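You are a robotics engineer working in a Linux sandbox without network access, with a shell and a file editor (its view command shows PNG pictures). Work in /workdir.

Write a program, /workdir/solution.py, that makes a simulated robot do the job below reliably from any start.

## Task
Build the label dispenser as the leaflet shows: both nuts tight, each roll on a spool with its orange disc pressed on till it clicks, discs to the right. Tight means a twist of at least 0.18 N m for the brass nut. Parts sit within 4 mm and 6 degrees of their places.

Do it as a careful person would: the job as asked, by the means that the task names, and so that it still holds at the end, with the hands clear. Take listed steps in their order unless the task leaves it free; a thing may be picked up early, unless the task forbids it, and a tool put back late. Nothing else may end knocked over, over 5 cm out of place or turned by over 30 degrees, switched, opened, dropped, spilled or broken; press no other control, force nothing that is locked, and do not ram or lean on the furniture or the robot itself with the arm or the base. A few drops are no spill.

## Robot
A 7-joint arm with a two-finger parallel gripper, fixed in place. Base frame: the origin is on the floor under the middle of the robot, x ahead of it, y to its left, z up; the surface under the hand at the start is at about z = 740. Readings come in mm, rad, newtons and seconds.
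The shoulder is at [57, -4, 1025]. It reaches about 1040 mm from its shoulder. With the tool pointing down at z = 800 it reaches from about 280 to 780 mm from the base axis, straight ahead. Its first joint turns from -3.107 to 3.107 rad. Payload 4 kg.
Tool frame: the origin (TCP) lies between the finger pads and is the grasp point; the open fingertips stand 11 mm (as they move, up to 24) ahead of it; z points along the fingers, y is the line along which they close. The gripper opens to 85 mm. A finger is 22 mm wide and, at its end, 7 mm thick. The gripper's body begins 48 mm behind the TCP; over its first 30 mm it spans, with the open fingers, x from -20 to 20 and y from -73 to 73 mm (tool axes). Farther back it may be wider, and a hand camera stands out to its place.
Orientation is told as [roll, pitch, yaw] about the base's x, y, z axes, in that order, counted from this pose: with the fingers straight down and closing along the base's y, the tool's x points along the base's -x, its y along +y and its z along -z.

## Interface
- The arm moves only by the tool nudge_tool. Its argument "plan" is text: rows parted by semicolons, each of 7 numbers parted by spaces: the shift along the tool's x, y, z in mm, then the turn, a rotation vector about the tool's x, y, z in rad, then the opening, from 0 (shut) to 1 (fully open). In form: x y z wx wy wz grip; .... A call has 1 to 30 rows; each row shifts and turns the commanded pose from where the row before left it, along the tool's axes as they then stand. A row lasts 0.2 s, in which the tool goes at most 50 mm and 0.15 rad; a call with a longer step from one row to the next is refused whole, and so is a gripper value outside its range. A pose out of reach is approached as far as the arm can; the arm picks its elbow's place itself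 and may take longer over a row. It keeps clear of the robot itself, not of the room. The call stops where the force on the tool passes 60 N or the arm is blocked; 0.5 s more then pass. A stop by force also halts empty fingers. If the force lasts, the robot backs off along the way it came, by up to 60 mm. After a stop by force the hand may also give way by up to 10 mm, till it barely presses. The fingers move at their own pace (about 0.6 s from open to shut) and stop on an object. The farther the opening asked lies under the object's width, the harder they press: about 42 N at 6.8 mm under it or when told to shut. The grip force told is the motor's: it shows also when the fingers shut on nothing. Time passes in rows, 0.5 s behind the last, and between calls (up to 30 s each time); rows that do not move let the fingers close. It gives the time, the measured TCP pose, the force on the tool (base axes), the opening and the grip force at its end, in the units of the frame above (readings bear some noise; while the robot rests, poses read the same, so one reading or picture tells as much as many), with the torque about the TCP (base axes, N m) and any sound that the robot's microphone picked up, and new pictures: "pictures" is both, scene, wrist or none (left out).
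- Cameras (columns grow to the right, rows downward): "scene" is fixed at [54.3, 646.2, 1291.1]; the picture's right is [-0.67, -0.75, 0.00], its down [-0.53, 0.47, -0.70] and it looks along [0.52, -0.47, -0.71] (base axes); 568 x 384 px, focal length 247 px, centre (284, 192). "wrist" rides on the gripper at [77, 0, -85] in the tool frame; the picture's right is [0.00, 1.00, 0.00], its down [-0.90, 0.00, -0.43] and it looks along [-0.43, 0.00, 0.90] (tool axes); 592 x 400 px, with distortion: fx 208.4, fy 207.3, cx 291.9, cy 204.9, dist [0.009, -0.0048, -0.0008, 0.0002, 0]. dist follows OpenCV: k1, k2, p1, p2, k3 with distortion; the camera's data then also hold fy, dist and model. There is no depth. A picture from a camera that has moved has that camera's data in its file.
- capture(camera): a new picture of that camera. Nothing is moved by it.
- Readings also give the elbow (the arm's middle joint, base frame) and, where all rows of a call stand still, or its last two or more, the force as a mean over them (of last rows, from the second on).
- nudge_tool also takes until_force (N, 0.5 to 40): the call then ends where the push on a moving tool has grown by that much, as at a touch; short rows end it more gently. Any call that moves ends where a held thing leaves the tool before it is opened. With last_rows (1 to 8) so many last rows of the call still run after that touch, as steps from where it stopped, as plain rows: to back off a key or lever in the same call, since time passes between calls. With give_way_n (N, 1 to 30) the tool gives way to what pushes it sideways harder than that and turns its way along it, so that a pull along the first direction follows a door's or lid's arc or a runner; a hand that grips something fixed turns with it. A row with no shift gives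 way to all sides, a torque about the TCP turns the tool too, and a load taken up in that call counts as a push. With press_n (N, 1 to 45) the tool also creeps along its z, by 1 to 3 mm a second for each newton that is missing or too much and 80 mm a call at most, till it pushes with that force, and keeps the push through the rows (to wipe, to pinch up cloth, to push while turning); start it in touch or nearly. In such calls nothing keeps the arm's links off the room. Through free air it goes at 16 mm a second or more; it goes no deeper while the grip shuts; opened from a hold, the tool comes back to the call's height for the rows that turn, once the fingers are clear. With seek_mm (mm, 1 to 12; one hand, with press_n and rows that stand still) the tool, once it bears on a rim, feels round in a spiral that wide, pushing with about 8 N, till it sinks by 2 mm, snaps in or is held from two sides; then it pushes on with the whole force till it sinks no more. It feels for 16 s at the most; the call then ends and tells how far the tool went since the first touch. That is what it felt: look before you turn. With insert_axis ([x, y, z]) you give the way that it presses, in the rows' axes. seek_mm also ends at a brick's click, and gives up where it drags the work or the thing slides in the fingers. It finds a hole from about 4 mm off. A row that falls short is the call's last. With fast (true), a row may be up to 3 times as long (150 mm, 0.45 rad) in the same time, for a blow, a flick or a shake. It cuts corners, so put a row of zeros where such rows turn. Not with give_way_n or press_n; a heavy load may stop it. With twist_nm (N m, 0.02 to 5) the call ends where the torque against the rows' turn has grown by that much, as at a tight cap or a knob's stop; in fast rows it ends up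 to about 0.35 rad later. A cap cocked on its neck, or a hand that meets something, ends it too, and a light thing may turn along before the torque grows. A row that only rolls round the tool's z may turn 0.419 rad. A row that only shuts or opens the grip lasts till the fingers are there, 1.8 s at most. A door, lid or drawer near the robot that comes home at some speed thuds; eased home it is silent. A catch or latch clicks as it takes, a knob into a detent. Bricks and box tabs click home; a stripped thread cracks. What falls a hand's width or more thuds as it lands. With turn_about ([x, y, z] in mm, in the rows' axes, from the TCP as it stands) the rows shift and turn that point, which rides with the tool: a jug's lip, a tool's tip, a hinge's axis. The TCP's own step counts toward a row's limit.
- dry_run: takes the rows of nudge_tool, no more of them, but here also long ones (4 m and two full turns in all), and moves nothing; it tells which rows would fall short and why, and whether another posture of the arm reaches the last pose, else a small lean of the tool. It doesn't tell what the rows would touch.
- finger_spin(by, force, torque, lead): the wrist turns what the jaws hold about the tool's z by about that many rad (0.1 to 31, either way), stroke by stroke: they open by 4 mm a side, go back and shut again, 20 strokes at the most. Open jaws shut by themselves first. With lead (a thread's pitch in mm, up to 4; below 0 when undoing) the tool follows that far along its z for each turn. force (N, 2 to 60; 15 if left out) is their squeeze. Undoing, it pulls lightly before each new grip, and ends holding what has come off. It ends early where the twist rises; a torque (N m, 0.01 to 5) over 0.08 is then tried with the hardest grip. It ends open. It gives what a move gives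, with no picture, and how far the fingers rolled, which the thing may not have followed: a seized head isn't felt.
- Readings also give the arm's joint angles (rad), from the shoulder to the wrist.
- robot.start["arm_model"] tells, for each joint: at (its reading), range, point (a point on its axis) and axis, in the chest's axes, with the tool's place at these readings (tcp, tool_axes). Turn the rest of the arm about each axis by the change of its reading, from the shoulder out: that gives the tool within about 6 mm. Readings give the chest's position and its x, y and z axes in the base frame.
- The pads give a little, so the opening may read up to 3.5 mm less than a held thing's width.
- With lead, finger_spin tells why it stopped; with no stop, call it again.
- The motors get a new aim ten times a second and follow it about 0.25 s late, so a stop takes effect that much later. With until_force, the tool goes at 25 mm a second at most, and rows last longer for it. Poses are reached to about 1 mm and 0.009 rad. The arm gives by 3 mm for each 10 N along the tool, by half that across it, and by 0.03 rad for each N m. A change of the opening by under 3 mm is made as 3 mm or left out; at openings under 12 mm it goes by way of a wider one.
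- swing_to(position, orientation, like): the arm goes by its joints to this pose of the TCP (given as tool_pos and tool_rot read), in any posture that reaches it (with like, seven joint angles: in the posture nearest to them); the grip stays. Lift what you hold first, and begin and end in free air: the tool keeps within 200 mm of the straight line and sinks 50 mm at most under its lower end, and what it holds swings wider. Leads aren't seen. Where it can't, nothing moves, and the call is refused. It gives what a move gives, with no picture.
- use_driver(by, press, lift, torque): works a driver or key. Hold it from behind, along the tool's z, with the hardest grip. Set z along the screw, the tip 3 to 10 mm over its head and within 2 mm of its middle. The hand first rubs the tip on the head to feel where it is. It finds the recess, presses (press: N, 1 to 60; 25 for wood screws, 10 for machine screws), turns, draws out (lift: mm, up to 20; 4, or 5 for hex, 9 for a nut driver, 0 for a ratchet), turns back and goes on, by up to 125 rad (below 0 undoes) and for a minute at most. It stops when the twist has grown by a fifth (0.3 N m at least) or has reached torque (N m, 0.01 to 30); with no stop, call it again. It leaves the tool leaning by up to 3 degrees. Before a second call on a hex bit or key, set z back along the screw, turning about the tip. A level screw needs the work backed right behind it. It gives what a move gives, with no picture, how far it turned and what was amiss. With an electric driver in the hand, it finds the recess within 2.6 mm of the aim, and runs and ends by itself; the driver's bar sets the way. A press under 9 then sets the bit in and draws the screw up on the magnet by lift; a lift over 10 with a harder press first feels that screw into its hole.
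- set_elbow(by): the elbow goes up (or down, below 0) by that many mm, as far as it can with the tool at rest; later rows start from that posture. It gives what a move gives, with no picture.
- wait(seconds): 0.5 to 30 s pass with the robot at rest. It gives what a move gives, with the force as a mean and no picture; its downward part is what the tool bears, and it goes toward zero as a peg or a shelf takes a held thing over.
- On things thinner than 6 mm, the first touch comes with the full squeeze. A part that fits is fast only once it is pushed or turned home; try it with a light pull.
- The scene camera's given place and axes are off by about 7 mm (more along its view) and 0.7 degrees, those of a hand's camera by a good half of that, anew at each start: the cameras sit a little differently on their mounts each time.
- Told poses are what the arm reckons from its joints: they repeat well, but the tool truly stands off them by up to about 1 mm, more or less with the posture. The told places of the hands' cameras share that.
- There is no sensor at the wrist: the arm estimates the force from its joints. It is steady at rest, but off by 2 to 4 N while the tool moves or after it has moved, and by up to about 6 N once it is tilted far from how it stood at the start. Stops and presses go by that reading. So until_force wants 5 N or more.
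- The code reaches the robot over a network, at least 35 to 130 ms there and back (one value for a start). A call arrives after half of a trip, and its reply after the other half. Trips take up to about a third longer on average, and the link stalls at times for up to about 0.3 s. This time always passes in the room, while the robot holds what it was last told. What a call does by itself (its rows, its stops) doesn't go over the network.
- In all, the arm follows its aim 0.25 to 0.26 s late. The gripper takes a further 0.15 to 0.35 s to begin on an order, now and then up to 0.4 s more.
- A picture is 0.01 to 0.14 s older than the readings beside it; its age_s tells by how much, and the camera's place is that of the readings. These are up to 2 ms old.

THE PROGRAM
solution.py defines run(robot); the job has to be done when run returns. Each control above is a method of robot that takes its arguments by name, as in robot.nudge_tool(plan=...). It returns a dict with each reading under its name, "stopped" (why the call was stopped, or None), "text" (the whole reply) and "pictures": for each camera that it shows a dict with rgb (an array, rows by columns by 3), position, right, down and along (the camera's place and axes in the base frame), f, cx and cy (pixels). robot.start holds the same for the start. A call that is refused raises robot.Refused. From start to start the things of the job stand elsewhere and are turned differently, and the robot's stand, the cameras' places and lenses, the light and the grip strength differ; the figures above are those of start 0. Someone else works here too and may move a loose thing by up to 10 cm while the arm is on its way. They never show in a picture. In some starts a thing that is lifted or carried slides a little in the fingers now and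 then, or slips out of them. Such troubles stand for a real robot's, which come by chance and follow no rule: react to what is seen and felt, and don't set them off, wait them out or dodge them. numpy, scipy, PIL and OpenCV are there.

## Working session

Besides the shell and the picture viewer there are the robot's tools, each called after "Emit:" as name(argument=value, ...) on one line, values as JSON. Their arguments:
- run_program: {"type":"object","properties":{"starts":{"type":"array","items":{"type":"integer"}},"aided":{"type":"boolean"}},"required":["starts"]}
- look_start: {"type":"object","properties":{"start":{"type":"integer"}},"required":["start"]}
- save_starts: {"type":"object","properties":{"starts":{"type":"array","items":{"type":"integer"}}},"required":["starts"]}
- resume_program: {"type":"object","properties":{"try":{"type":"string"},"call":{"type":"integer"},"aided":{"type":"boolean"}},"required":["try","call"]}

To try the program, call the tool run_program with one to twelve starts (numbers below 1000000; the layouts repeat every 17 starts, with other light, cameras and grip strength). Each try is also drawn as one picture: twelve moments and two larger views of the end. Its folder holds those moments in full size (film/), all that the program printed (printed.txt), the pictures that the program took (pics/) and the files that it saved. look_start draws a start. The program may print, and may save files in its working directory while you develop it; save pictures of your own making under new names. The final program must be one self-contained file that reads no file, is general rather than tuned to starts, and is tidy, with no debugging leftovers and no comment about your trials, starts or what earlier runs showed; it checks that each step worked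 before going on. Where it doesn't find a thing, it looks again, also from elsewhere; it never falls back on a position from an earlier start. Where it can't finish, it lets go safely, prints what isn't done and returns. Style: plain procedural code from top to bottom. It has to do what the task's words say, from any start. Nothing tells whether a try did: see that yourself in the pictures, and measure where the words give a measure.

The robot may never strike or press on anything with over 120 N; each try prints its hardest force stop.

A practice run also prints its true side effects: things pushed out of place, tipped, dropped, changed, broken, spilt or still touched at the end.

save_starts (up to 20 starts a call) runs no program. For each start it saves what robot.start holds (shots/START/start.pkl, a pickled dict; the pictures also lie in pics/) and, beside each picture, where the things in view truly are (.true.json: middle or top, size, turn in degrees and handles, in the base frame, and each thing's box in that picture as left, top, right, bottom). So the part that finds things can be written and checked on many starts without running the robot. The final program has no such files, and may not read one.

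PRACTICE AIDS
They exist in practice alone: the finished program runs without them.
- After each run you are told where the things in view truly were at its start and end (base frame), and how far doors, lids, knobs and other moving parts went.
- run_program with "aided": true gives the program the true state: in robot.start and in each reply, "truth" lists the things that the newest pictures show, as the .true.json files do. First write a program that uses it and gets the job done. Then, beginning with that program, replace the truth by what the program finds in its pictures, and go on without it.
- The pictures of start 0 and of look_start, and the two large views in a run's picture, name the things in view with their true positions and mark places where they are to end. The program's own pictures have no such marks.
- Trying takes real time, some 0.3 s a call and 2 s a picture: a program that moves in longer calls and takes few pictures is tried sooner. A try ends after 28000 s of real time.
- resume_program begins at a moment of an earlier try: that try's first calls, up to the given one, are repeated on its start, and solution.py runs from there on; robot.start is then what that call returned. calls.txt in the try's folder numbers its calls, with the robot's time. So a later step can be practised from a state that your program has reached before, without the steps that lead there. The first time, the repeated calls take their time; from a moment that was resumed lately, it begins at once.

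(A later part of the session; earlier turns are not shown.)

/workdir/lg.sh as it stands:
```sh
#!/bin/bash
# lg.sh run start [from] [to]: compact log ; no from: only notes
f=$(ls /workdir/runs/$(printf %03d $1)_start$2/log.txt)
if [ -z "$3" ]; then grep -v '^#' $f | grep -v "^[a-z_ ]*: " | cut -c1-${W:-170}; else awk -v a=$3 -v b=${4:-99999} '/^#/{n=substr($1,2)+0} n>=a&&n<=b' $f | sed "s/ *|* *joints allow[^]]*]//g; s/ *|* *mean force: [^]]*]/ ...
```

```bash
cd /workdir; cat src/h_skills.py
```

```text
# ---------------------------------------------------------------- keeping track

# Places to look from, in the base's frame: x, y, height, and the camera's turn from the back.
STATIONS = ((0, -20, 220, 0), (-270, 20, 200, 0), (-240, -200, 170, 0), (0, -180, 170, 0),
            (-40, 0, 140, 1.5), (40, 0, 140, -1.5), (290, 50, 220, 0), (290, -130, 220, 0))
MORE_STATIONS = ((-300, 100, 230, 0), (-370, -90, 200, 0.8), (-120, -280, 170, 0), (150, -260, 170, 0),
                 (380, -200, 240, -0.8), (380, 40, 260, -0.5), (-150, -90, 150, 0.6), (170, -70, 160, -0.6))


def look_over(B, stations):
    """Pictures of the table round the base, which stands at B."""
    return [look_from(viewpoint(apply(B, (x, y, 0)), height, heading(B[:3, 1]) + turn)) for x, y, height, turn in stations]


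def look_round(place):
    """Pictures of a place from three sides, from as low as is safe."""
    B, views = S["base"]["T"], []
    for turn in (1.3, 0, -1.3):
        for more in range(0, 170, 10):
            T = viewpoint(place + more / 400 * (B[:3, 3] - place), 130 + more, heading(B[:3, 1]) + turn)
            if not exposure(T):
                break
        views.append(look_from(T))
    return views


def load_of(anchor):
    return [part for part in S["parts"] if part["on"] is anchor]


def move_anchor(anchor, T):
    """Notes a new pose for the base or the holder, and so for all that stands on it."""
    change = T @ inv(anchor["T"])
    for part in [anchor, *load_of(anchor)]:
        part["T"] = change @ part["T"]


def follow(view, anchor, play):
    """Fits the base or the holder anew, up to play from where it was."""
    old = anchor["T"]
    model = [(name, inv(old) @ T) for part in [anchor, *load_of(anchor)] for name, T in pieces_of(part)]
    others = pieces_of(S["held"]) if S["held"] else []
    new, quality = fit([view], model, old, (play, play, 0, 0, 0, 0.003 * play), others=others, reach=int(3 + 2 * play))
    log('follow', anchor['kind'], xyz(new) - xyz(old), round(quality, 2))
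    if quality < 0.3:
        raise Trouble(f"the {anchor['kind']} is not where it was")
    move_anchor(anchor, new)


def least_score(kind):
    return 0.2 if kind == "steel rod" or sort_of(kind) == "unit" else 0.33


def best_match(views, part):
    """(score, pose) of a part that rests as it did: in its old place, unless one close by is clearly better."""
    kind, old = part["kind"], part["T"]
    T, score = judge(views, kind, old, around(old[:3, 3], part))
    log('again', kind, xyz(T) - xyz(old), round(score, 2))
    for other_score, other in candidates(views[:1], kind, 1, part, old[:3, 3], 130, views[1:]):
        if other_score > max(score + 0.08, SURE):
            score, T = other_score, other
            log('better', round(score, 2), xyz(T))
    if KINDS[kind][2] == np.pi and T[:3, 0] @ old[:3, 0] < 0:
        T = T @ pose(turn=np.pi * Z)
    return score, T


def seek(views, kind, half, lifts, best):
    """Searches the views for a part that lies anyhow, and looks closer at what they suggest.
    Gives the (score, pose) of a find that clearly beats best, or else best."""
    tries = best_of([guess for view in views for guess in guesses(view, kind, aim_of(view), half, lifts)], 16)
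    for hint, T in best_of([settle([view for view in views if sees(view, middle_of(kind, T))], kind, T) for _, T in tries], 3):
        log('   hint', round(hint, 2), middle_of(kind, T), round(np.degrees(tilt_of(T))))
        if hint > max(best[0] + 0.05, 0.2):
            found = settle(look_round(middle_of(kind, T)), kind, T)
            if found[0] > max(best[0] + 0.1, least_score(kind)):
                best = found
    return best


def locate(part):
    """Finds a part that may have fallen or been moved: where it was, else close by, else anywhere on the table."""
    kind, was = part["kind"], part["T"]
    part["lost"] = True
    views = look_round(middle_of(kind, was))
    score, T = settle(views, kind, was)
    log('locate', kind, round(score, 2), (inv(was) @ T)[:3, 3], round(np.degrees(tilt_of(inv(was) @ T))))
    if part["on"] is not None:
        snug, snug_score = judge(views, kind, was, around(was[:3, 3]), 2.0)
        log('   snug', round(snug_score, 2))
        if snug_score > 0.8 * score:
            score, T = snug_score + 0.1, snug
    if score < 0.5:
        score, T = seek(views, kind, 170, (0, 14, 28, 42, 56), (score, T))
    if score < least_score(kind):
        score, T = seek(look_over(S["base"]["T"], STATIONS), kind, 230, (0, 18), (score, T))
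    if score < 0.6 * least_score(kind):
        raise Unfinished(f"the {kind} is nowhere to be seen")
    part["lost"] = False
    if not alike_poses(T, was, kind, 4.5):
        part.update(on=None, strayed=True)
    if part["on"] is None:
        if sort_of(kind) == "rod":
            T = T @ pose(turn=np.arctan2(-T[2, 1], T[2, 2]) * X)
        flat = turned_about(T, middle_of(kind, T), between(T[:3, 2], Z))
        flat = shifted(flat, (TABLE - points_of(kind, flat)[:, 2].min()) * Z)
        part["T"] = flat if alike_poses(T, flat, kind, 3.5) else T
    log('located', kind, round(score, 2), middle_of(kind, T), round(xyz(T)[3]), round(np.degrees(tilt_of(T))), 'on' if part['on'] else 'loose'); tr(kind)


def inspect():
    """Checks all parts against new pictures, and finds those that are no longer in their places."""
    views = look_over(S["base"]["T"], STATIONS)
    for part in [S["base"], S["holder"], *(part for part in S["parts"] if not part["fixed"])]:
        kind, place = part["kind"], part["T"][:3, 3]
        near = sorted((view for view in views if sees(view, place)), key=lambda view: norm(aim_of(view) - place))
        if part["fixed"]:
            score, T = best_match(near, part)
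            if score < 0.6 * least_score(kind):
                raise Unfinished(f"the {kind} is nowhere to be seen")
            move_anchor(part, T)
        else:
            T, score = judge(near, kind, part["T"], around(place, part))
            part["lost"] |= part is S["busy"] or score < least_score(kind) or not alike_poses(T, part["T"], kind, 4.5)
            if part['lost'] or score < 0.4: log('  check', kind, round(score, 2), xyz(T) - xyz(part['T']), part['lost'])
    for part in sorted(S["parts"], key=lambda part: part is S["busy"]):
        if part["lost"]:
            locate(part)
    S["busy"] = None


# ---------------------------------------------------------------- taking and placing

def vantage(part, grip):
    """A pose for looking at a part, turned as the grip is."""
    length = np.ptp(points_of(part["kind"], np.eye(4)), axis=0).max()
    T = part["T"] @ grip["pose"] @ pose((-20, 0, -45 - 0.3 * length))
    return in_range(within_reach(overhead(T), part["T"][:3, 3]))


def approach(part, grip):
    """Brings the open fingers to just above the part, making sure on the way that it is still there."""
    kind, before = part["kind"], part["T"]
    score, T = best_match([look_from(vantage(part, grip))], part)
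    if score > SURE:
        part["T"] = T
    if score <= SURE or not alike_poses(T, before, kind, 6):
        locate(part)
        if not alike_poses(part["T"], before, kind, 6):
            raise Trouble(f"the {kind} is not where it was")
    T = within_reach(part["T"] @ grip["pose"], part["T"][:3, 3])
    top = obstacle_points(T[:3, 3], None)
    top = top[np.linalg.norm(top[:, :2] - T[:2, 3], axis=1) < 70, 2].max()
    travel(overhead(T), grip["opening"])
    move(shifted(T, (top + 6 - lowest_tip(T, grip["width"])) * way_up(T)), within=1.5)
    close, score = judge([look()], kind, part["T"], around(T[:3, 3], part), 2.0)
    log('close', xyz(close) - xyz(part['T']), round(score, 2))
    if score > 0.6 * least_score(kind) and alike_poses(close, part["T"], kind, 4):
        part["T"] = close


def take(part, grip):
    """Grips the part and notes how it lies between the fingers."""
    if grip["cost"] == np.inf:
        raise Unfinished(f"the {part['kind']} is out of reach")
    log('take', part['kind'], xyz(part['T']), 'cost', round(grip['cost'], 1), 'w', grip.get('width'), 'tilt', round(np.degrees(norm(lean_and_azimuth(part['T'] @ grip['pose'])[0]))))
    S.update(busy=part, clicked=False)
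    approach(part, grip)
    S["failed"].append(within_reach(part["T"] @ grip["pose"], part["T"][:3, 3]))
    left = lower(S["failed"][-1], step=5)
    log('left', round(left, 1), 'off', round(off(S["failed"][-1]), 1))
    if left > 3:
        raise Trouble(f"the fingers met something at the {part['kind']}")
    set_fingers(0)
    log('width', S['width'])
    if not -4 < S["width"] - grip["width"] < 2.5:
        raise Trouble(f"the {part['kind']} is not between the fingers")
    S["failed"].pop()
    miss = inv(S["tool"]) @ part["T"] @ grip["pose"]
    S.update({"held": part, "grip": grip, "gripped width": S["width"],
              "in hand": pose(miss[:3, 3] * (1, 0, 1), turn_of(miss) * Y) @ inv(grip["pose"])})
    part.update(on=None, home=part["T"])
    map_relief()


def check_hold(view):
    """Finds out how the held part lies in the fingers. It may have slid down, as it hangs now or as it was lifted."""
    part, tool = S["held"], view["tool"]
    model, held = KINDS[part["kind"]][0], tool @ S["in hand"]
    spot = tool @ pose((fingertip(S["width"]) - 10) * Z)
    deep = sort_of(part["kind"]) in ("plate", "spool", "roll", "unit")
    T, quality = fit([view], model, held, (2, 0.4, 2 * deep, 0, 0, 0.003), spot, reach=6)
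    slides = [0 * Z] + [by * down for by in (9, 18) for down in (-Z, held[:3, :3] @ -part["home"][2, :3]) if deep]
    slid, slid_quality = max((fit([view], model, shifted(held, by), (6, 0.6, 4, 0, 0.12, 0.005), spot, reach=14)
                              for by in slides), key=lambda found: found[1])
    seen = scan(view, model, T, 2, ())
    ch = [inv(spot) @ A @ inv(held) @ spot for A in (T, slid)]
    log('   in hand', part['kind'], ch[0][:3, 3], round(quality, 2), '|', ch[1][:3, 3], round(np.degrees(turn_of(ch[1]))[1], 1), round(slid_quality, 2), 'px', seen and round(np.percentile(abs(misfit([seen], slid)), 80), 1))
    if seen and slid_quality > quality + 0.15 and np.percentile(abs(misfit([seen], slid)), 80) > 1.8:
        log('SLID')
        T, quality = slid, slid_quality
    part["T"], S["in hand"] = T, inv(tool) @ T
    map_relief()
    if quality < (0.35 if deep else 0.2):
        raise Trouble(f"the {part['kind']} sits askew in the fingers")


def bring(anchor, place, gap):
    """Carries the held part to gap above its place on the anchor, checks both by picture, and lines them up.
    Gives the tool's pose with the part in its place."""
    aim, alike = anchor["T"] @ place, S["grip"]["alike"]
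    index = easiest([aim @ G for G in alike], S["width"] + 6, obstacle_points(aim[:3, 3], None), aim[:3, 3])[1]
    twin = alike[index] @ inv(S["grip"]["pose"])
    over = shifted(within_reach(aim @ twin @ inv(S["in hand"]), aim[:3, 3]), (gap + 19) * Z)
    if off(over) < 15:
        move(over)
    else:
        travel(over)
    view = look()
    check_hold(view)
    follow(view, anchor, 2.0)
    aim = anchor["T"] @ place
    seat = within_reach(aim @ twin @ inv(S["in hand"]), aim[:3, 3])
    if lower(shifted(seat, gap * Z), step=5) < 2:
        move(shifted(seat, gap * Z), within=0.6)
    return seat


def insert(anchor, place, depth, caught):
    """Sets the held part into its place, depth below the opening's rim. Where it stops higher than caught above
    that place, it feels for the opening, then lifts, looks and tries again."""
    for _ in range(3):
        seat = bring(anchor, place, depth + 5)
        left = lower(seat, 4.0)
        log('seated', round(left, 2))
        if left > 2.5:
            left = lower(seat, 4.0, force=10)
            log('pushed', round(left, 2))
        if left > caught:
            nudge([S["aim"]], press_n=9, seek_mm=4, insert_axis=(-S["aim"][2, :3]).tolist())
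            left = S["tool"][2, 3] - seat[2, 3]
            log('sought', round(left, 2), S['tool'][:2, 3] - seat[:2, 3])
        if left <= caught:
            return
        move(shifted(seat, (depth + 24) * Z))
    raise Trouble(f"the {S['held']['kind']} does not go in")


def let_go(spare=6, back=0):
    """Opens the fingers a little and draws them back, up and clear."""
    S["held"]["T"] = S["tool"] @ S["in hand"]
    S["held"] = None
    set_fingers(S["gripped width"] + spare)
    if back:
        move(S["aim"] @ pose(-back * Z))
    rise(35)


def put_down(home):
    """Sets the held part down in a pose."""
    T = within_reach(home @ inv(S["in hand"]), home[:3, 3])
    travel(shifted(T, 30 * Z))
    lower(T, 8.0, 4.0)
    let_go(9, 16)


def confirm(part, anchor, place):
    """Checks by picture that the part lies in its place, and notes it there."""
    kind, near = part["kind"], (anchor["T"] @ place)[:3, 3]
    view = look_from(within_reach(overhead(S["tool"] @ pose((-20, 0, -25))), near))
    follow(view, anchor, 6.0)
    aim, model, others = anchor["T"] @ place, KINDS[kind][0], around(near, part)
    part.update(T=aim, on=anchor)
    snug, quality = fit([view], model, aim, (1.5, 1.5, 1.5, 0, 0, 0.01), others=others, reach=4)
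    loose, loose_quality = fit([view], model, aim, (6, 6, 6, 0.07, 0.07, 0.05), others=others, reach=12)
    log('confirm', kind, (inv(aim) @ snug)[:3, 3], round(quality, 2), '|', (inv(aim) @ loose)[:3, 3], np.degrees(turn_of(inv(aim) @ loose)), round(loose_quality, 2))
    if quality < 0.35 or not alike_poses(snug, aim, kind, 4.5) or loose_quality > quality + 0.12 and not alike_poses(loose, aim, kind, 4):
        locate(part)
    if part["on"] is None:
        raise Trouble(f"the {kind} is not in its place")
    S["busy"] = None


def set_right(part, pinch):
    """Pinches a fallen part, turns it as upright as the hand can, and sets it down on a free spot."""
    take(part, pinch)
    part["home"] = free_spot()
    put_down(part["home"])
    locate(part)
    part["strayed"] = tilt_of(part["T"]) > 0.5


def next_grip(part, aim):
    """The grip that takes a part to aim, or the pinch that must set it right first."""
    grip = choose_grip(part, aim)
    fallen = tilt_of(part["T"]) > (0.5 if part["kind"] == "spool" else 0.15) or part["strayed"] and grip["cost"] > CRAMPED
    return choose_pinch(part) if fallen and sort_of(part["kind"]) in PINCHES else grip


def fit_part(kind, anchor, place, depth, caught):
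    """Sees to it that a part of a kind sits in its place on the anchor. Gives that part."""
    for _ in range(6):
        aim = anchor["T"] @ place
        for part in parts(kind):
            if part["on"] is not anchor and alike_poses(part["T"], aim, kind, 3):
                part.update(T=aim, on=anchor)
            if part["on"] is anchor and alike_poses(part["T"], aim, kind, 9):
                return part
        choices = [(part, next_grip(part, aim)) for part in parts(kind) if part["on"] is not anchor]
        part, grip = min(choices, key=lambda c: c[1]["cost"] + 0.12 * norm((c[0]["T"] - aim)[:3, 3]) - 40 * c[0]["strayed"])
        if "alike" in grip:
            take(part, grip)
            insert(anchor, place, depth, caught)
            let_go()
            confirm(part, anchor, place)
        else:
            set_right(part, grip)
    raise Trouble(f"the {kind} does not stand up")


def free_hand():
    """Puts back whatever is in the fingers and lifts them clear."""
    if S["held"]:
        try:
            put_down(S["held"]["home"])
        except Trouble as trouble:
            print(f"While putting a part back, {trouble}.")
    S["held"] = None
    set_fingers(S["width"] + 8)
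    nudge(glide(S["aim"], overhead(S["aim"]), 25.0))


# ---------------------------------------------------------------- the nuts

NUT_CLEAR = 39.0        # the opening that lets the fingers swing round a nut
TIGHT = 0.18            # N m; the pads slip over the nut's flutes before they can do the thread harm


def stroke_poses(nut, count):
    """The tool's poses along one clockwise stroke on a nut, and the stroke's angle. Upright, the camera keeps to the
    side, away from the leaflet; where the arm is too short for that, the hand leans back and swings round the nut."""
    centre = nut["T"][:3, 3]
    for tilt in np.radians((0, 10, 13, 16, 19, 22)):
        azimuth, sweep = (outward(centre), 1.5) if tilt else (heading(S["base"]["T"][:3, 1]) - 1.65, 1.9)
        depth = (5.5 - 11 * np.sin(tilt)) / np.cos(tilt) - fingertip(GRIPS["nut"][0])
        T = hand(centre + 9.5 * Z, azimuth) @ pose(turn=tilt * Y) @ pose(depth * Z)
        poses = [turned_about(T, centre, angle * Z) for angle in np.linspace(sweep / 2, -sweep / 2, count)]
        if max(norm(arm_to(T)) for T in poses) < FARTHEST + 4:
            break
    return poses, sweep


def straddle(nut):
    """Sets the open fingers down round a nut on its stud."""
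    T = stroke_poses(nut, 2)[0][-1]
    follow(look_from(within_reach(overhead(T @ pose((-20, 0, -40))), nut["T"][:3, 3])), S["base"], 8.0)
    T = stroke_poses(nut, 2)[0][-1]
    move(shifted(T, 30 * Z), NUT_CLEAR)
    move(shifted(T, 15 * Z), within=1.0)
    if lower(T) > 2.5:
        raise Trouble("the fingers met something at the nut")


def turns_left(nut):
    return (nut["T"][2, 3] - TABLE - NUT_SEAT) / PITCH


def screw(nut, turns):
    """Turns the nut between the fingers down, stroke by stroke. The strokes' middle gives way to the stud's pull."""
    for _ in range(round(turns * 2 * np.pi / stroke_poses(nut, 2)[1])):
        poses, sweep = stroke_poses(nut, 15)
        nudge([S["aim"]] + poses[-2::-1], NUT_CLEAR)
        unloaded = S["reply"]["force"]
        if not nudge(poses, 0) or abs(S["width"] - GRIPS["nut"][0]) > 3:
            raise Trouble("the nut is not between the fingers")
        pull = np.subtract(S["reply"]["force"], unloaded)
        log('stroke', S["reply"]["wrist_torque"][2], list(pull.round(1)), S["width"])
        nut["T"] = shifted(nut["T"], (*0.06 * pull[:2], -PITCH * min(sweep / (2 * np.pi), turns_left(nut))))
        nut["fixed"] = turns_left(nut) < 4.5
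    set_fingers(NUT_CLEAR)


def holding_twist(nut):
    """The twist with which the nut resists the fingers. Single readings are rough, so the highest of several short
    turns are set against those of the same turns with open fingers."""
    poses = stroke_poses(nut, 21)[0]
    highest = []
    for opening in (NUT_CLEAR, 0):
        nudge(poses[19:11:-1])
        set_fingers(opening)
        twists = []
        for T in poses[13:]:
            nudge([T])
            twists.append(S["reply"]["wrist_torque"][2])
        log('twists', opening, np.array(twists))
        highest.append(np.mean(sorted(twists)[-3:]))
    set_fingers(NUT_CLEAR)
    log('holding', round(highest[1] - highest[0], 2))
    return highest[1] - highest[0]


def run_down(nut):
    """Turns a nut down to half a turn short of the bar."""
    if turns_left(nut) > 1:
        straddle(nut)
        screw(nut, turns_left(nut) - 0.5)
        rise(35)


def tighten(nut):
    """Turns a nut until it twice resists as a tight one does."""
    straddle(nut)
    screw(nut, turns_left(nut) + 0.4)
    for turns in (0.3, 0.3, 0.6, 1, 2, 3):
        if holding_twist(nut) >= TIGHT and holding_twist(nut) >= TIGHT:
            return rise(35)
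        screw(nut, turns)
    raise Trouble("the nut does not get tight")


def check_down(nut):
    """Checks by picture that a nut has gone down to the bar."""
    place = nut["T"][:3, 3]
    T, quality = fit(look_round(place), single("nut"), nut["T"], (2, 2, 6, 0, 0, 0), others=around(place, nut))
    log('down', T[:3, 3] - place, round(quality, 2)); tr('nut')
    if T[2, 3] - place[2] > 3.5:
        nut["T"] = shifted(nut["T"], (T[2, 3] - place[2]) * Z)
        raise Trouble("the nut is not down on the bar")


# ---------------------------------------------------------------- the spools

def seat_spools():
    """Stands each loose spool in a free hole of the holder."""
    holder = S["holder"]
    for spool in parts("spool"):
        flange = apply(inv(holder["T"]) @ spool["T"], 10 * Z)
        if tilt_of(spool["T"]) < 0.1 and min(norm(flange - (x, 0, HOLE_FLOOR + 10)) for x in HOLES) < 3.5:
            spool.update(T=holder["T"] @ pose((*flange[:2], HOLE_FLOOR)), on=holder)
    while any(spool["on"] is None for spool in parts("spool")):
        taken = [(inv(holder["T"]) @ part["T"])[0, 3] for part in load_of(holder)]
        free = [x for x in HOLES if all(abs(x - other) > 20 for other in taken)]
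        loose = [spool["T"][:3, 3] for spool in parts("spool") if spool["on"] is None]
        x = max(free, key=lambda x: min(norm(apply(holder["T"], x * X) - place) for place in loose))
        fit_part("spool", holder, pose((x, 0, HOLE_FLOOR)), 8, 3)


def press_disc(disc, home):
    """Pushes the disc down to home with a fingertip on either side of the spool's pin, till it clicks."""
    opening, place = GRIPS["press"][0], home[:3, 3]
    tools = [home @ G for alike in grips("press") for G in alike]
    T = within_reach(tools[easiest(tools, opening, obstacle_points(place, disc), place)[1]], place)
    travel(shifted(T, 25 * Z), opening)
    move(shifted(T, 18 * Z), within=1.0)
    log('touch', lower(T))
    for force in (30, 40):
        if not S["clicked"]:
            lower(T, 16.0, 2.0, force)
            log('press', force, S['tool'][2, 3] - T[2, 3], S['clicked'])
    if not S["clicked"]:
        raise Trouble("the disc does not click")


def load_spool(colour):
    """Puts a roll and a disc on the foremost spool, which makes a unit of the three."""
    seat_spools()
    holder, roll = S["holder"], parts(colour + " roll")[0]
    spool = min(parts("spool"), key=lambda spool: (norm((spool["T"] - roll["T"])[:2, 3]) > 6,
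                                                   (inv(S["base"]["T"]) @ spool["T"])[1, 3]))
    place = inv(holder["T"]) @ spool["T"]
    fit_part(colour + " roll", holder, place @ pose(ROLL_SEAT * Z), 54, 20)
    spool["fixed"] = True
    disc = fit_part("disc", holder, place @ pose((DISC_SEAT + 1.5) * Z), 23, 12)
    press_disc(disc, holder["T"] @ place @ pose(DISC_SEAT * Z))
    forget(spool, roll, disc)
    add_part(colour + " unit", holder["T"] @ place, holder)
    rise(35)
```

```bash
cd /workdir; cat drop_tail.py; cat dev_tail.py; ls runs | tail -20; ./lg.sh 20 64 | head -220
```

```text
# ---------------------------------------------------------------- development only: forced drops
import os as _os, sys as _sys
_start = int(_os.getcwd().split('start')[-1]); _dice = np.random.default_rng(_start)
_mode = 'AB'[(_start // 17) % 2]
_plan = {'A': dict(plate=2, bar=1, nut=2, rod=2), 'B': dict(spool=1, roll=3, disc=3, unit=3)}[_mode]
_nudge = nudge
def nudge(poses, opening=None, **options):
    part = S['held']
    if part and _sys._getframe(1).f_code.co_name == 'travel' and _sys._getframe(2).f_code.co_name == 'bring' and not part.get('dropped') and _plan.get(sort_of(part['kind']), 0) > 0:
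        _plan[sort_of(part['kind'])] -= 1; part['dropped'] = True
        k = int(_dice.integers(2, len(poses) + 1)); S['held'] = None
        _nudge(poses[:k + 1], [0] * (len(poses[:k + 1]) - 2) + [min(S['width'] + 14, 85)] * 2)
        part['T'] = S['tool'] @ S['in hand']
        log('FORCED DROP', part['kind'], k, 'of', len(poses), 'base frame', apply(inv(S['base']['T']), middle_of(part['kind'], part['T'])).round(), 'low', round(points_of(part['kind'], part['T'])[:, 2].min() - TABLE))
        raise Trouble(f"the {part['kind']} slipped out of the fingers")
    return _nudge(poses, opening, **options)
MISHAPS = 22
if _mode == 'A': STEPS[4:] = []
else:
    def _skip():
        for nut in parts('nut'): nut['fixed'] = True
        parts('bar')[0]['fixed'] = True
    STEPS[2] = ('no nuts', _skip)


# ---------------------------------------------------------------- development only
import pickle as _pickle, time as _time
np.set_printoptions(suppress=True, precision=2, linewidth=200)
_shots = []
_STD = ['stopped', 'text', 'clock', 'tool_pos', 'tool_rot', 'force', 'wrist_torque', 'gripper_width', 'grasp_force', 'joint angles', 'elbow', 'chest position', 'chest axes', 'pictures', 'truth', 'mean force', "joints allow a turn about the tool's z of"]
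def log(*a):
    with open('log.txt', 'a') as f: print(*a, file=f)
def xyz(T): return np.r_[T[:3, 3], np.degrees(heading(T[:3, 0]))]
class _Spy:
    def __init__(self, robot): self.r = robot; _pickle.dump(robot.start, open('start.pkl', 'wb')); self.start = robot.start; self.Refused = robot.Refused; self.n = 0; self.k = -1
    def __getattr__(self, name):
        def call(**kw):
            import traceback
            where = '>'.join(f.name for f in traceback.extract_stack()[:-1] if f.name in globals() and f.name not in ('run', '_run', 'nudge', 'call'))
            self.n += 1
            try: r = getattr(self.r, name)(**kw)
            except Exception as e:
                log('#%d' % self.n, where, name, 'REFUSED', e); raise
            extra = [l for l in r['text'].split('\n') if l.split(':')[0] not in _STD and 'pics/' not in l and l.strip()]
            if name == 'capture':
                _shots.append(dict(name=where, n=self.n, pic=r['pictures'][kw['camera']], width=S.get('width') if kw['camera'] == 'wrist' else None, truth=r.get('truth'), state=_state()))
                with open('shots.pkl', 'ab') as f: _pickle.dump(_shots.pop(), f)
                self.k += 1; S['truth'] = r.get('truth')
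                log('#%d' % self.n, where, 'PIC', self.k)
            else:
                opts = {k: v for k, v in kw.items() if k != 'plan'}
                rows = kw['plan'].count(';') + 1 if 'plan' in kw else name
                log('#%d' % self.n, where, rows, opts or '', 't%.0f' % r.get('clock', 0), r.get('tool_pos'), 'F', r.get('force'), 'M', r.get('wrist_torque'), 'w', r.get('gripper_width'), r.get('grasp_force'), 'q', np.round(r.get('joint angles', 0), 1), r['stopped'] or '' if not extra else '', ' | '.join(extra))
            return r
        return call
def _state():
    import copy
    return copy.deepcopy({k: v for k, v in S.items() if k not in ('robot', 'reply', 'views', 'truth', 'relief', 'close relief', 'table', 'ground', 'load')})
_run = run
def run(robot):
    t = _time.time()
    _run(_Spy(robot))
    log('real', round(_time.time() - t), 'cpu', round(_time.process_time()))
def keep(name):
    _pickle.dump(_state(), open(name + '.pkl', 'wb')); log('KEPT', name, 'after call', S['robot'].n)
def restore(robot, path):
    S.update(_pickle.load(open(path, 'rb'))); S['robot'] = robot
    note(robot.start if 'tool_pos' in robot.start else robot.wait(seconds=0.5))
def tr(name):
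    name = {'unit': 'roll'}.get(sort_of(name), sort_of(name))
    t = S.get('truth') or []
    if t: log('TRUTH', [(*[int(c) for c in x['centre']], int(x['yaw']), x['tilt']) for x in t if name in x['name']])
016_start17
016_start20
016_start21
016_start53
017_start18
017_start22
017_start24
017_start26
018_start19
018_start22
018_start26
018_start27
019_start17
019_start19
019_start22
019_start28
020_start36
020_start44
020_start56
020_start64
mount [-2.64 -1.28 -2.83] [0.07 0.36 0.03] base [535.67 459.47 740.   -43.58]
found red roll [728.34 211.77 740.     0.  ] 0.86
found yellow roll [818.83 248.97 740.     0.  ] 0.72
found blue roll [681.24 120.55 740.     0.  ] 0.89
found disc [177.54 538.73 740.     0.  ] 0.95
found disc [598.94  50.45 740.     0.  ] 0.86
found disc [250.45 457.88 740.     0.  ] 0.78
found nut [170.7  435.88 740.     0.  ] 0.71
found nut [102.43 516.28 740.     0.  ] 0.71
found spool [569.63 168.62 747.49   0.  ] 0.65
found spool [807.11 399.91 740.19   0.01] 0.62
found spool [627.81 237.08 747.39   0.  ] 0.6
found holder [628.01 237.36 740.    49.78] 0.8
found plate [274.59 689.12 740.   -43.43] 0.65
found plate [407.84 604.22 740.   -53.25] 0.65
found plate [360.38 625.57 740.   -42.44] 0.65
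found plate [318.85 671.2  740.   -35.57] 0.55
found bar [403.3  421.41 740.   135.27] 0.84
found rubber rod [341.33 296.25 757.   140.82] 0.6
take plate [407.84 604.22 740.   -53.25] cost 2.1 w 14.0 tilt 0
again plate [ 0.44  0.11  0.   -0.17] 0.73
close [-0.12 -0.03  0.    0.2 ] 0.76
left 0.6 off 0.3
width 14.1
   in hand plate [0.34 0.26] 0.77 | [1.05 0.24 0.44] -1.1 0.76 px 1.1
follow base [0.11 0.19 0.   0.01] 0.75
seated -0.2
follow base [-0.21 -0.02  0.   -0.05] 0.7
confirm plate [-0.51 -0.04 -0.91] 0.67 | [-0.65 -0.17 -1.14] [-0.38  0.16 -0.03] 0.73
take plate [360.38 625.57 740.   -42.44] cost 0.6 w 14.0 tilt 0
again plate [0.4  0.33 0.   0.05] 0.72
close [-0.2  -0.01  0.    0.11] 0.71
left 0.2 off 0.4
width 14.1
   in hand plate [0.11 0.27] 0.76 | [0.83 0.29 0.55] -1.2 0.72 px 1.0
follow base [0.22 0.07 0.   0.03] 0.67
seated -0.21
follow base [-0.15 -0.04  0.    0.05] 0.65
confirm plate [ 0.18 -0.79 -0.88] 0.73 | [ 0.29 -0.96 -1.08] [-0.37 -0.17  0.28] 0.74
take plate [318.85 671.2  740.   -35.57] cost 3.3 w 14.0 tilt 10
again plate [0.06 0.41 0.   0.06] 0.69
close [ 0.09  0.23  0.   -0.1 ] 0.61
left 0.5 off 0.2
width 14.1
   in hand plate [-0.52  0.24] 0.82 | [-0.8   0.25  0.57] -0.4 0.8 px 0.3
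follow base [-0.    0.11  0.   -0.09] 0.65
seated -0.19
follow base [ 0.09 -0.24  0.    0.09] 0.69
confirm plate [-0.34  0.58 -1.2 ] 0.8 | [-0.27  0.38 -1.35] [-0.43 -0.1  -0.06] 0.8
take plate [274.59 689.12 740.   -43.43] cost 2.1 w 14.0 tilt 10
again plate [0.2  0.29 0.   0.23] 0.72
close [ 0.14 -0.21  0.   -0.05] 0.65
left 0.1 off 0.2
width 14.1
   in hand plate [0.47 0.24] 0.79 | [0.19 0.25 0.56] -0.4 0.8 px 0.4
follow base [-0.1   0.16  0.   -0.01] 0.65
seated -0.12
follow base [-0.49  0.02  0.    0.03] 0.61
confirm plate [ 0.11  0.31 -1.2 ] 0.82 | [ 0.27  0.14 -1.4 ] [-0.31 -0.22 -0.07] 0.84
DONE the side plates
take bar [403.3  421.41 740.   135.27] cost 11.5 w 20.0 tilt 20
again bar [-0.44  0.35  0.    0.  ] 0.88
close [ 0.39 -0.38  0.   -0.02] 0.86
left -0.2 off 0.1
width 20.0
   in hand bar [0.13 0.08] 0.92 | [ 3.02  0.1  -0.06] -2.2 0.83 px 0.5
follow base [0.26 0.06 0.   0.08] 0.59
seated 0.62
follow base [ 0.26 -0.13  0.   -0.1 ] 0.56
confirm bar [-0.66 -0.43  0.52] 0.89 | [-0.63 -0.37  1.56] [ 0.86  0.5  -0.1 ] 0.89
DONE the locking bar
DONE no nuts
take rubber rod [341.33 296.25 757.   140.82] cost 3.5 w 10.0 tilt 14
again rubber rod [ 0.21 -0.23  0.   -0.02] 0.62
close [-0.45  0.39  0.    0.03] 0.67
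left -0.3 off 0.3
width 9.9
   in hand rubber rod [0.52 0.22] 0.66 | [-0.2   0.32  2.07] 1.3 0.71 px 0.1
follow base [-0.37 -0.38  0.    0.16] 0.6
seated 0.28
follow base [ 0.12  0.03  0.   -0.14] 0.65
confirm rubber rod [ 0.3  -0.03 -0.44] 0.4 | [-2.3   1.93  6.11] [-4.59 -1.15 -0.01] 0.47
take steel rod [370.62 331.78 757.   139.94] cost 5.5 w 10.0 tilt 14
again steel rod [-1.94 -1.49  0.    0.98] 0.51
close [-0.06  0.12  0.   -0.04] 0.43
left 0.4 off 0.2
width 9.9
   in hand steel rod [0.54 0.27] 0.49 | [5.81 0.49 4.6 ] -3.6 0.52 px 1.6
follow base [ 0.02 -0.37  0.    0.08] 0.64
seated 0.3
follow base [ 0.1   0.26  0.   -0.11] 0.6
confirm steel rod [ 0.16 -0.66 -1.36] 0.57 | [-1.42  0.4  -6.71] [ 1.69  1.79 -0.07] 0.55
DONE the rods
take spool [807.11 399.91 740.19   0.01] cost 4.0 w 24.4 tilt 37
again spool [-0.19 -0.55  0.35  0.01] 0.67
close [0.06 0.67 0.52 0.  ] 0.87
left -0.7 off 0.2
width 24.9
FORCED DROP spool 6 of 10 base frame [223.  47.  65.] low 33
TROUBLE the spool slipped out of the fingers
again base [-0.02  0.4   0.    0.02] 0.54
again holder [-0.49 -0.1   0.    0.19] 0.77
  check spool 0.13 [-2.48 -4.73 -4.7  -1.09] True
  check steel rod 0.31 [-0.97 -1.95  0.   -0.11] False
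locate spool 0.14 [ -1.42  -2.95 -12.14] 8
   hint 0.59 [739.25 339.3  771.95] 15
   hint 0.59 [739.26 339.28 771.9 ] 15
   hint 0.58 [739.27 339.29 771.95] 15
located spool 0.58 [738.92 338.42 771.75] -147 16 loose
TRUTH [(570, 169, 780, -40, 0), (628, 238, 780, -40, 0), (739, 338, 773, 125, 16)]
DONE the side plates
DONE the locking bar
DONE no nuts
DONE the rods
take spool [ 743.38  346.01  740.47 -147.43] cost 3.5 w 24.4 tilt 27
again spool [-0.51 -0.89  0.53  0.01] 0.56
close [ 0.12  0.22  0.36 -0.07] 0.68
left -0.3 off 0.3
width 24.9
   in hand spool [0.74 0.21] 0.65 | [0.42 0.29 0.41] -0.1 0.67 px 0.3
follow holder [ 0.8  0.6  0.  -0.4] 0.69
seated 0.76
follow holder [-0.34 -0.28  0.    0.08] 0.69
confirm spool [-0.88  0.61  0.72] 0.81 | [-0.88  0.59  0.73] [-0.02 -0.02  1.66] 0.8
take red roll [728.34 211.77 740.     0.  ] cost 0.9 w 51.6 tilt 12
again red roll [-0.03 -0.05  0.    0.  ] 0.85
close [ 0.15 -0.19  0.    0.  ] 0.64
left -0.5 off 0.2
width 51.7
FORCED DROP red roll 10 of 10 base frame [ 226. -187.  111.] low 91
TROUBLE the red roll slipped out of the fingers
again base [ 0.04  0.09  0.   -0.02] 0.57
again holder [-0.06 -0.29  0.    0.15] 0.77
  check red roll 0.0 [0.69 0.8  0.   0.  ] True
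  check steel rod 0.29 [-0.71 -2.15  0.   -0.1 ] False
locate red roll 0.0 [ 5.49 -0.15  0.92] 14
   hint 0.89 [687.41 188.34 759.6 ] 0
   hint 0.89 [687.42 188.34 759.59] 0
   hint 0.89 [687.42 188.34 759.58] 0
located red roll 0.83 [687.16 188.2  759.12] 0 0 loose
TRUTH [(688, 189, 760, 110, 180), (819, 249, 760, -164, 0), (682, 121, 760, 28, 0)]
DONE the side plates
DONE the locking bar
DONE no nuts
DONE the rods
take red roll [687.16 188.2  740.    -0.  ] cost 0.5 w 51.6 tilt 0
again red roll [ 0.51 -0.51  0.    0.  ] 0.85
close [-0.08  0.31  0.    0.  ] 0.72
left 0.4 off 0.2
width 51.3
   in hand red roll [0.84 0.17] 0.94 | [ 0.83  0.17 -0.02] -0.1 0.94 px 0.1
follow holder [-0.13 -0.1   0.    0.05] 0.71
seated -0.3
follow holder [-0.13 -0.18  0.   -0.25] 0.62
confirm red roll [-0.57  0.15 -0.67] 0.92 | [-0.7  -0.03 -0.73] [-0.35  0.15  2.19] 0.92
take disc [598.94  50.45 740.     0.  ] cost 3.6 w 57.0 tilt 0
again disc [0.28 0.28 0.   0.  ] 0.83
close [ 0.32 -0.14  0.    0.  ] 0.59
left -0.6 off 0.3
width 57.6
FORCED DROP disc 9 of 10 base frame [ 225. -189.   99.] low 91
TROUBLE the disc slipped out of the fingers
again base [ 0.24 -0.2   0.    0.01] 0.54
again holder [0.42 0.66 0.   0.2 ] 0.69
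  check disc 0.0 [-3.91 -0.32  0.    0.  ] True
  check steel rod 0.36 [0.96 0.08 0.   0.45] False
locate disc 0.0 [ 2.19  4.39 -2.14] 10
   hint 0.68 [606.04  90.45 750.71] 179
   hint 0.67 [606.06  90.45 750.72] 179
   hint 0.67 [605.99  90.48 750.72] 178
located disc 0.72 [606.18  90.34 750.83] -97 178 loose
TRUTH []
DONE the side plates
DONE the locking bar
DONE no nuts
DONE the rods
take disc [606.41  90.31 759.22 -97.03] cost 20.6 w 57.0 tilt 15
again disc [-1.25  0.38  0.   -0.35] 0.52
close [-0.17  0.08  0.   -0.46] 0.51
left -0.7 off 0.3
width 56.8
free spot 4.2 [461.9  212.17 769.33  77.01] tilt 93
DROP disc [ 494.92  117.62  794.62 -175.79]
TROUBLE the disc slipped out of the fingers
again base [-0.08  0.21  0.    0.06] 0.53
again holder [ 0.03 -0.04  0.    0.  ] 0.7
  check blue roll 0.0 [ 2.7  -1.78  0.    0.  ] True
  check disc 0.0 [0.68 1.37 0.   0.74] True
  check steel rod 0.31 [-0.93 -2.16  0.   -0.22] False
locate blue roll 0.0 [-0.38  0.11  0.34] 14
   hint 0.88 [707.82  46.55 759.56] 0
   hint 0.87 [707.82  46.54 759.56] 0
   hint 0.87 [707.82  46.54 759.55] 0
located blue roll 0.84 [707.52  46.81 759.52] 0 0 loose
TRUTH [(569, 169, 779, -162, 180), (819, 249, 760, -164, 0), (709, 47, 760, 15, 0)]
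locate disc 0.0 [-10.82   3.9    1.29] 15
   hint 0.64 [553.64  99.1  750.79] 179
   hint 0.64 [553.52  99.04 750.75] 178
   hint 0.64 [553.55  99.06 750.8 ] 179
located disc 0.72 [553.88  98.85 750.3 ] -15 177 loose
TRUTH []
DONE the side plates
DONE the locking bar
DONE no nuts
DONE the rods
take disc [554.24  98.75 758.7  -14.55] cost 24.3 w 57.0 tilt 15
again disc [-0.06  0.22  0.    0.52] 0.48
close [-0.17  0.41  0.   -0.06] 0.49
left 0.1 off 1.4
width 58.1
free spot 3.9 [ 484.14  235.86  770.75 -137.51] tilt 99
locate disc 0.07 [-1.4  -8.04  9.53] 15
   hint 0.64 [510.45 198.4  750.58] 179
   hint 0.64 [510.44 198.49 750.67] 179
   hint 0.64 [510.44 198.4  750.53] 179
located disc 0.67 [510.05 198.34 751.06] 180 179 loose
TRUTH []
take disc [510.23 198.26 759.46 179.97] cost 20.3 w 57.0 tilt 15
again disc [  -0.65    0.64    0.   -359.88] 0.61
close [ -0.16   0.02   0.   359.82] 0.55
```

```bash
cd /workdir; ./lg.sh 20 64 | tail -n +221 | grep -v "^DONE\|^follow\|^again base\|^again holder\|check steel\|^close\|hint" | cut -c1-150
```

```text
left -1.0 off 0.3
width 24.4
TROUBLE the disc is not between the fingers
  check disc 0.6 [ 5.65 -2.58  0.   -0.44] True
locate disc 0.64 [-5.63 -2.19  0.19] 1
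located disc 0.64 [514.77 196.73 750.74] 180 178 loose
TRUTH []
take disc [515.04 196.73 759.13 179.91] cost 20.5 w 57.0 tilt 15
again disc [-1.1  -0.2   0.   -0.09] 0.55
left 0.6 off 1.5
width 57.2
free spot 3.4 [461.9  212.17 769.32  69.09] tilt 93
locate disc 0.04 [-8.67  3.49 -6.57] 17
located disc 0.81 [430.65 216.41 747.16] -33 3 loose
TRUTH []
take disc [430.65 216.41 740.   -33.21] cost 3.0 w 57.0 tilt 0
again disc [ 0.47 -0.25  0.    0.  ] 0.86
left 0.1 off 0.2
width 57.6
   in hand disc [-0.26  0.17] 0.55 | [-2.44  0.19  2.11] 0.4 0.66 px 1.8
seated -0.2
confirm disc [ 1.2  -0.11  1.61] 0.84 | [ 1.6  -0.28  2.16] [-0.25 -0.97  2.5 ] 0.89
touch 2.0164502463111376
press 30 0.4164502463111148 True
take red unit [569.1  168.98 747.3   49.39] cost 7.0 w 51.6 tilt 62
again red unit [ 0.62 -0.64  0.    0.  ] 0.6
left -0.8 off 0.3
width 51.3
FORCED DROP red unit 11 of 19 base frame [  33. -120.   90.] low 53
TROUBLE the red unit slipped out of the fingers
  check red unit 0.01 [ 4.52 -0.67  0.   -0.33] True
locate red unit 0.0 [-4.26 -8.45  7.12] 14
located red unit 0.65 [441.25 364.66 771.7 ] 159 15 loose
TRUTH [(441, 366, 771, -167, 164), (819, 249, 760, -164, 0), (709, 47, 760, 15, 0)]
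take red unit [446.17 358.02 740.26 158.98] cost 5.8 w 51.6 tilt 51
again red unit [-0.05  0.07  0.    0.  ] 0.61
left -0.8 off 0.3
width 51.9
   in hand red unit [1.64 0.08] 0.46 | [1.4  0.38 2.78] 4.9 0.55 px 5.5
seated 0.18
confirm red unit [-1.11  0.01  1.37] 0.6 | [ 0.69  0.08 -0.18] [-0.04 -2.62  0.69] 0.62
take yellow roll [818.83 248.97 740.     0.  ] cost 2.4 w 51.6 tilt 22
again yellow roll [-0.1 -0.2  0.   0. ] 0.61
left 1.3 off 1.4
width 51.3
FORCED DROP yellow roll 4 of 11 base frame [309.  -1.  69.] low 49
TROUBLE the yellow roll slipped out of the fingers
  check yellow roll 0.02 [ 2.1  -2.88  0.    0.  ] True
  check red unit 0.31 [-0.79  0.51  0.   -0.05] False
locate yellow roll 0.0 [-7.53  1.88 -1.1 ] 12
located yellow roll 0.75 [791.03 248.79 759.78] 88 0 loose
TRUTH [(489, 512, 793, 47, 90), (792, 249, 760, -166, 0), (709, 47, 760, 15, 0)]
take yellow roll [791.03 248.79 740.    87.93] cost 1.9 w 51.6 tilt 12
again yellow roll [-0.24 -0.34  0.    0.  ] 0.71
left 0.5 off 0.4
width 51.7
   in hand yellow roll [0.72 0.16] 0.81 | [0.66 0.16 0.06] -0.1 0.84 px 0.1
seated -0.15
confirm yellow roll [ 0.04  0.1  -0.52] 0.74 | [-1.3   0.48 -0.9 ] [ 0.5   1.98 -1.14] 0.81
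take disc [250.45 457.88 740.     0.  ] cost 2.7 w 57.0 tilt 0
again disc [ 0.63 -0.03  0.    0.  ] 0.6
left 0.0 off 0.3
width 57.2
FORCED DROP disc 3 of 18 base frame [-163. -186.   44.] low 35
TROUBLE the disc slipped out of the fingers
  check disc 0.02 [-0.38  1.4   0.    0.  ] True
  check red unit 0.32 [-0.88  0.36  0.    0.37] False
locate disc 0.0 [-7.99  2.77 -0.94] 16
located disc 0.85 [260.07 452.65 747.58] 49 4 loose
TRUTH []
take disc [260.07 452.65 740.    48.58] cost 2.7 w 57.0 tilt 0
again disc [0.48 0.18 0.   0.  ] 0.75
left 0.3 off 0.2
width 57.2
   in hand disc [-1.02  0.08] 0.47 | [-4.29  0.24  3.26] -0.7 0.67 px 2.2
SLID
seated 16.5
pushed -3.0
confirm disc [ 2.63 -1.23  1.53] 0.93 | [ 3.13 -1.07  1.9 ] [ 1.06 -1.51  1.01] 0.94
touch 1.7164502463110693
press 30 0.7164502463110693 True
take yellow unit [628.75 237.34 747.3   49.99] cost 7.4 w 51.6 tilt 58
again yellow unit [1.52 0.03 0.   0.  ] 0.62
left 0.1 off 0.2
width 51.9
FORCED DROP yellow unit 2 of 17 base frame [221. -95.  67.] low 34
TROUBLE the yellow unit slipped out of the fingers
  check red unit 0.32 [-0.91  0.47  0.    0.18] False
  check yellow unit 0.1 [-0.55 -1.31  0.    0.  ] True
locate yellow unit 0.28 [ -2.92   0.23 -15.13] 5
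located yellow unit 0.64 [629.42 237.78 779.41] -88 1 loose
TRUTH [(489, 512, 793, 47, 90), (630, 238, 779, -163, 0), (709, 47, 760, 15, 0)]
take yellow unit [628.87 238.06 746.91 -88.23] cost 7.6 w 51.6 tilt 57
again yellow unit [-0.26 -1.31  0.    0.  ] 0.65
left -0.1 off 0.2
width 50.8
   in hand yellow unit [-0.32  0.04] 0.46 | [-0.23  0.14  1.02] 1.5 0.59 px 2.1
seated -0.27
confirm yellow unit [0.65 0.16 0.81] 0.53 | [1.47 0.26 0.79] [ 0.09 -3.06  1.15] 0.65
take blue roll [707.52  46.81 740.    -0.  ] cost 5.7 w 51.6 tilt 0
again blue roll [-0.33  0.42  0.    0.  ] 0.85
left -0.1 off 0.1
width 51.3
FORCED DROP blue roll 8 of 20 base frame [ 361. -138.   82.] low 61
TROUBLE the blue roll slipped out of the fingers
  check blue roll 0.01 [ 0.   -4.45  0.    0.  ] True
  check red unit 0.3 [-0.68  0.73  0.    0.1 ] False
  check yellow unit 0.34 [ 0.38 -0.11  0.    0.19] False
locate blue roll 0.0 [ 1.56 -9.17 -4.09] 8
located blue roll 0.86 [705.07  97.05 759.33] 0 0 loose
TRUTH [(489, 512, 793, 46, 90), (540, 464, 793, -133, 90), (706, 97, 760, -4, 0)]
take blue roll [705.07  97.05 740.    -0.  ] cost 3.1 w 51.6 tilt 22
again blue roll [-0.   -0.19  0.    0.  ] 0.69
left 0.5 off 0.2
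width 51.7
   in hand blue roll [0.58 0.18] 0.86 | [0.4  0.18 0.2 ] -0.1 0.87 px 0.1
seated -0.38
confirm blue roll [-0.87  1.27 -0.99] 0.77 | [-0.11  0.55 -0.9 ] [-1.09 -1.19 -0.28] 0.84
take disc [177.54 538.73 740.     0.  ] cost 3.5 w 57.0 tilt 8
again disc [0.24 0.49 0.   0.  ] 0.86
left 0.1 off 0.2
width 58.1
FORCED DROP disc 15 of 26 base frame [  11. -127.   56.] low 48
TROUBLE the disc slipped out of the fingers
  check disc 0.02 [-6.17 -1.66  0.    0.  ] True
  check red unit 0.29 [-0.76  1.07  0.   -0.32] False
  check yellow unit 0.34 [0.19 0.15 0.   0.19] False
locate disc 0.0 [-0.38  4.85  1.76] 19
located disc 0.84 [429.19 368.1  747.19] -102 4 loose
TRUTH []
take disc [ 429.19  368.1   740.   -102.29] cost 3.1 w 57.0 tilt 8
again disc [0.06 0.27 0.   0.  ] 0.74
left -0.1 off 0.2
width 58.1
   in hand disc [1.25 0.17] 0.54 | [ 1.84  0.06 -1.18] 0.0 0.66 px 0.8
seated 0.27
confirm disc [ 0.5  -0.15  0.64] 0.9 | [ 1.22 -0.25  1.54] [-0.19 -2.28  1.5 ] 0.9
touch 2.0164502463111376
press 30 0.4164502463111148 True
take blue unit [686.84 306.82 747.3   49.93] cost 8.7 w 51.6 tilt 62
again blue unit [-0.05 -0.76  0.    0.  ] 0.76
left -0.7 off 0.3
width 51.3
FORCED DROP blue unit 18 of 20 base frame [ 74.   5. 113.] low 84
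TROUBLE the blue unit slipped out of the fingers
  check red unit 0.3 [-0.5   0.65  0.   -0.26] False
  check yellow unit 0.35 [-0.23  0.5   0.   -0.01] False
  check blue unit 0.07 [ 1.97 -1.24  0.    1.47] True
locate blue unit 0.0 [7.2  0.23 1.71] 11
located blue unit 0.27 [594.5  412.37 797.25] -67 162 loose
TRUTH [(489, 512, 793, 46, 90), (540, 464, 793, -134, 90), (591, 416, 810, -58, 44)]
take blue unit [601.53 405.16 828.15 -67.49] cost 38.2 w 51.6 tilt 45
again blue unit [-0.13 -0.04  0.   -1.86] 0.24
locate blue unit 0.27 [-0.48 -0.08  2.26] 3
located blue unit 0.27 [593.98 411.39 794.82] -67 164 loose
TRUTH [(489, 512, 793, 46, 90), (540, 464, 793, -134, 90), (591, 416, 810, -58, 44)]
left 5.3 off 5.4
TROUBLE the fingers met something at the blue unit
  check red unit 0.29 [-0.74  0.8   0.    0.44] False
  check yellow unit 0.34 [-1.85  0.47  0.   -0.33] False
  check blue unit 0.22 [1.31 4.48 0.   1.92] True
locate blue unit 0.2 [-4.57 -7.85 -8.27] 12
located blue unit 0.2 [596.38 411.03 803.68] -66 160 loose
TRUTH [(489, 512, 793, 46, 90), (538, 463, 793, -134, 90), (595, 420, 810, -58, 42)]
take blue unit [607.71 411.07 834.14 -65.88] cost 27.3 w 51.6 tilt 76
again blue unit [ 1.13 -3.28  0.   -0.15] 0.29
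locate blue unit 0.22 [ 0.57  0.26 -0.62] 0
located blue unit 0.57 [594.63 419.19 809.53] -62 41 loose
TRUTH [(489, 512, 793, 46, 90), (538, 463, 793, -134, 90), (595, 420, 810, -58, 42)]
TROUBLE the blue unit is not where it was
  check red unit 0.29 [-0.34  0.7   0.   -0.05] False
  check yellow unit 0.36 [-1.37  0.01  0.   -0.36] False
  check blue unit 0.55 [ 0.09  0.07  0.   -0.24] True
locate blue unit 0.57 [0.01 0.02 0.1 ] 0
located blue unit 0.57 [594.71 419.15 809.59] -62 41 loose
TRUTH [(489, 512, 793, 46, 90), (538, 463, 793, -134, 90), (595, 420, 810, -58, 42)]
take blue unit [579.1  433.86 785.17 -61.92] cost 6.4 w 51.6 tilt 21
again blue unit [ 0.52 -0.13  0.   -0.38] 0.55
left -0.7 off 0.3
width 51.7
   in hand blue unit [0.09 0.21] 0.51 | [-0.51  0.13  0.1 ] -0.6 0.59 px 0.8
seated -0.64
confirm blue unit [ 0.68 -0.77  0.41] 0.52 | [ 0.91 -0.87  0.25] [-0.44 -2.65  1.82] 0.65
  check red unit 0.28 [-0.75  0.84  0.    0.19] False
  check yellow unit 0.34 [-1.91  0.31  0.    0.06] False
  check blue unit 0.35 [-0.54 -1.03  0.    0.72] False
real 2695 cpu 408
```

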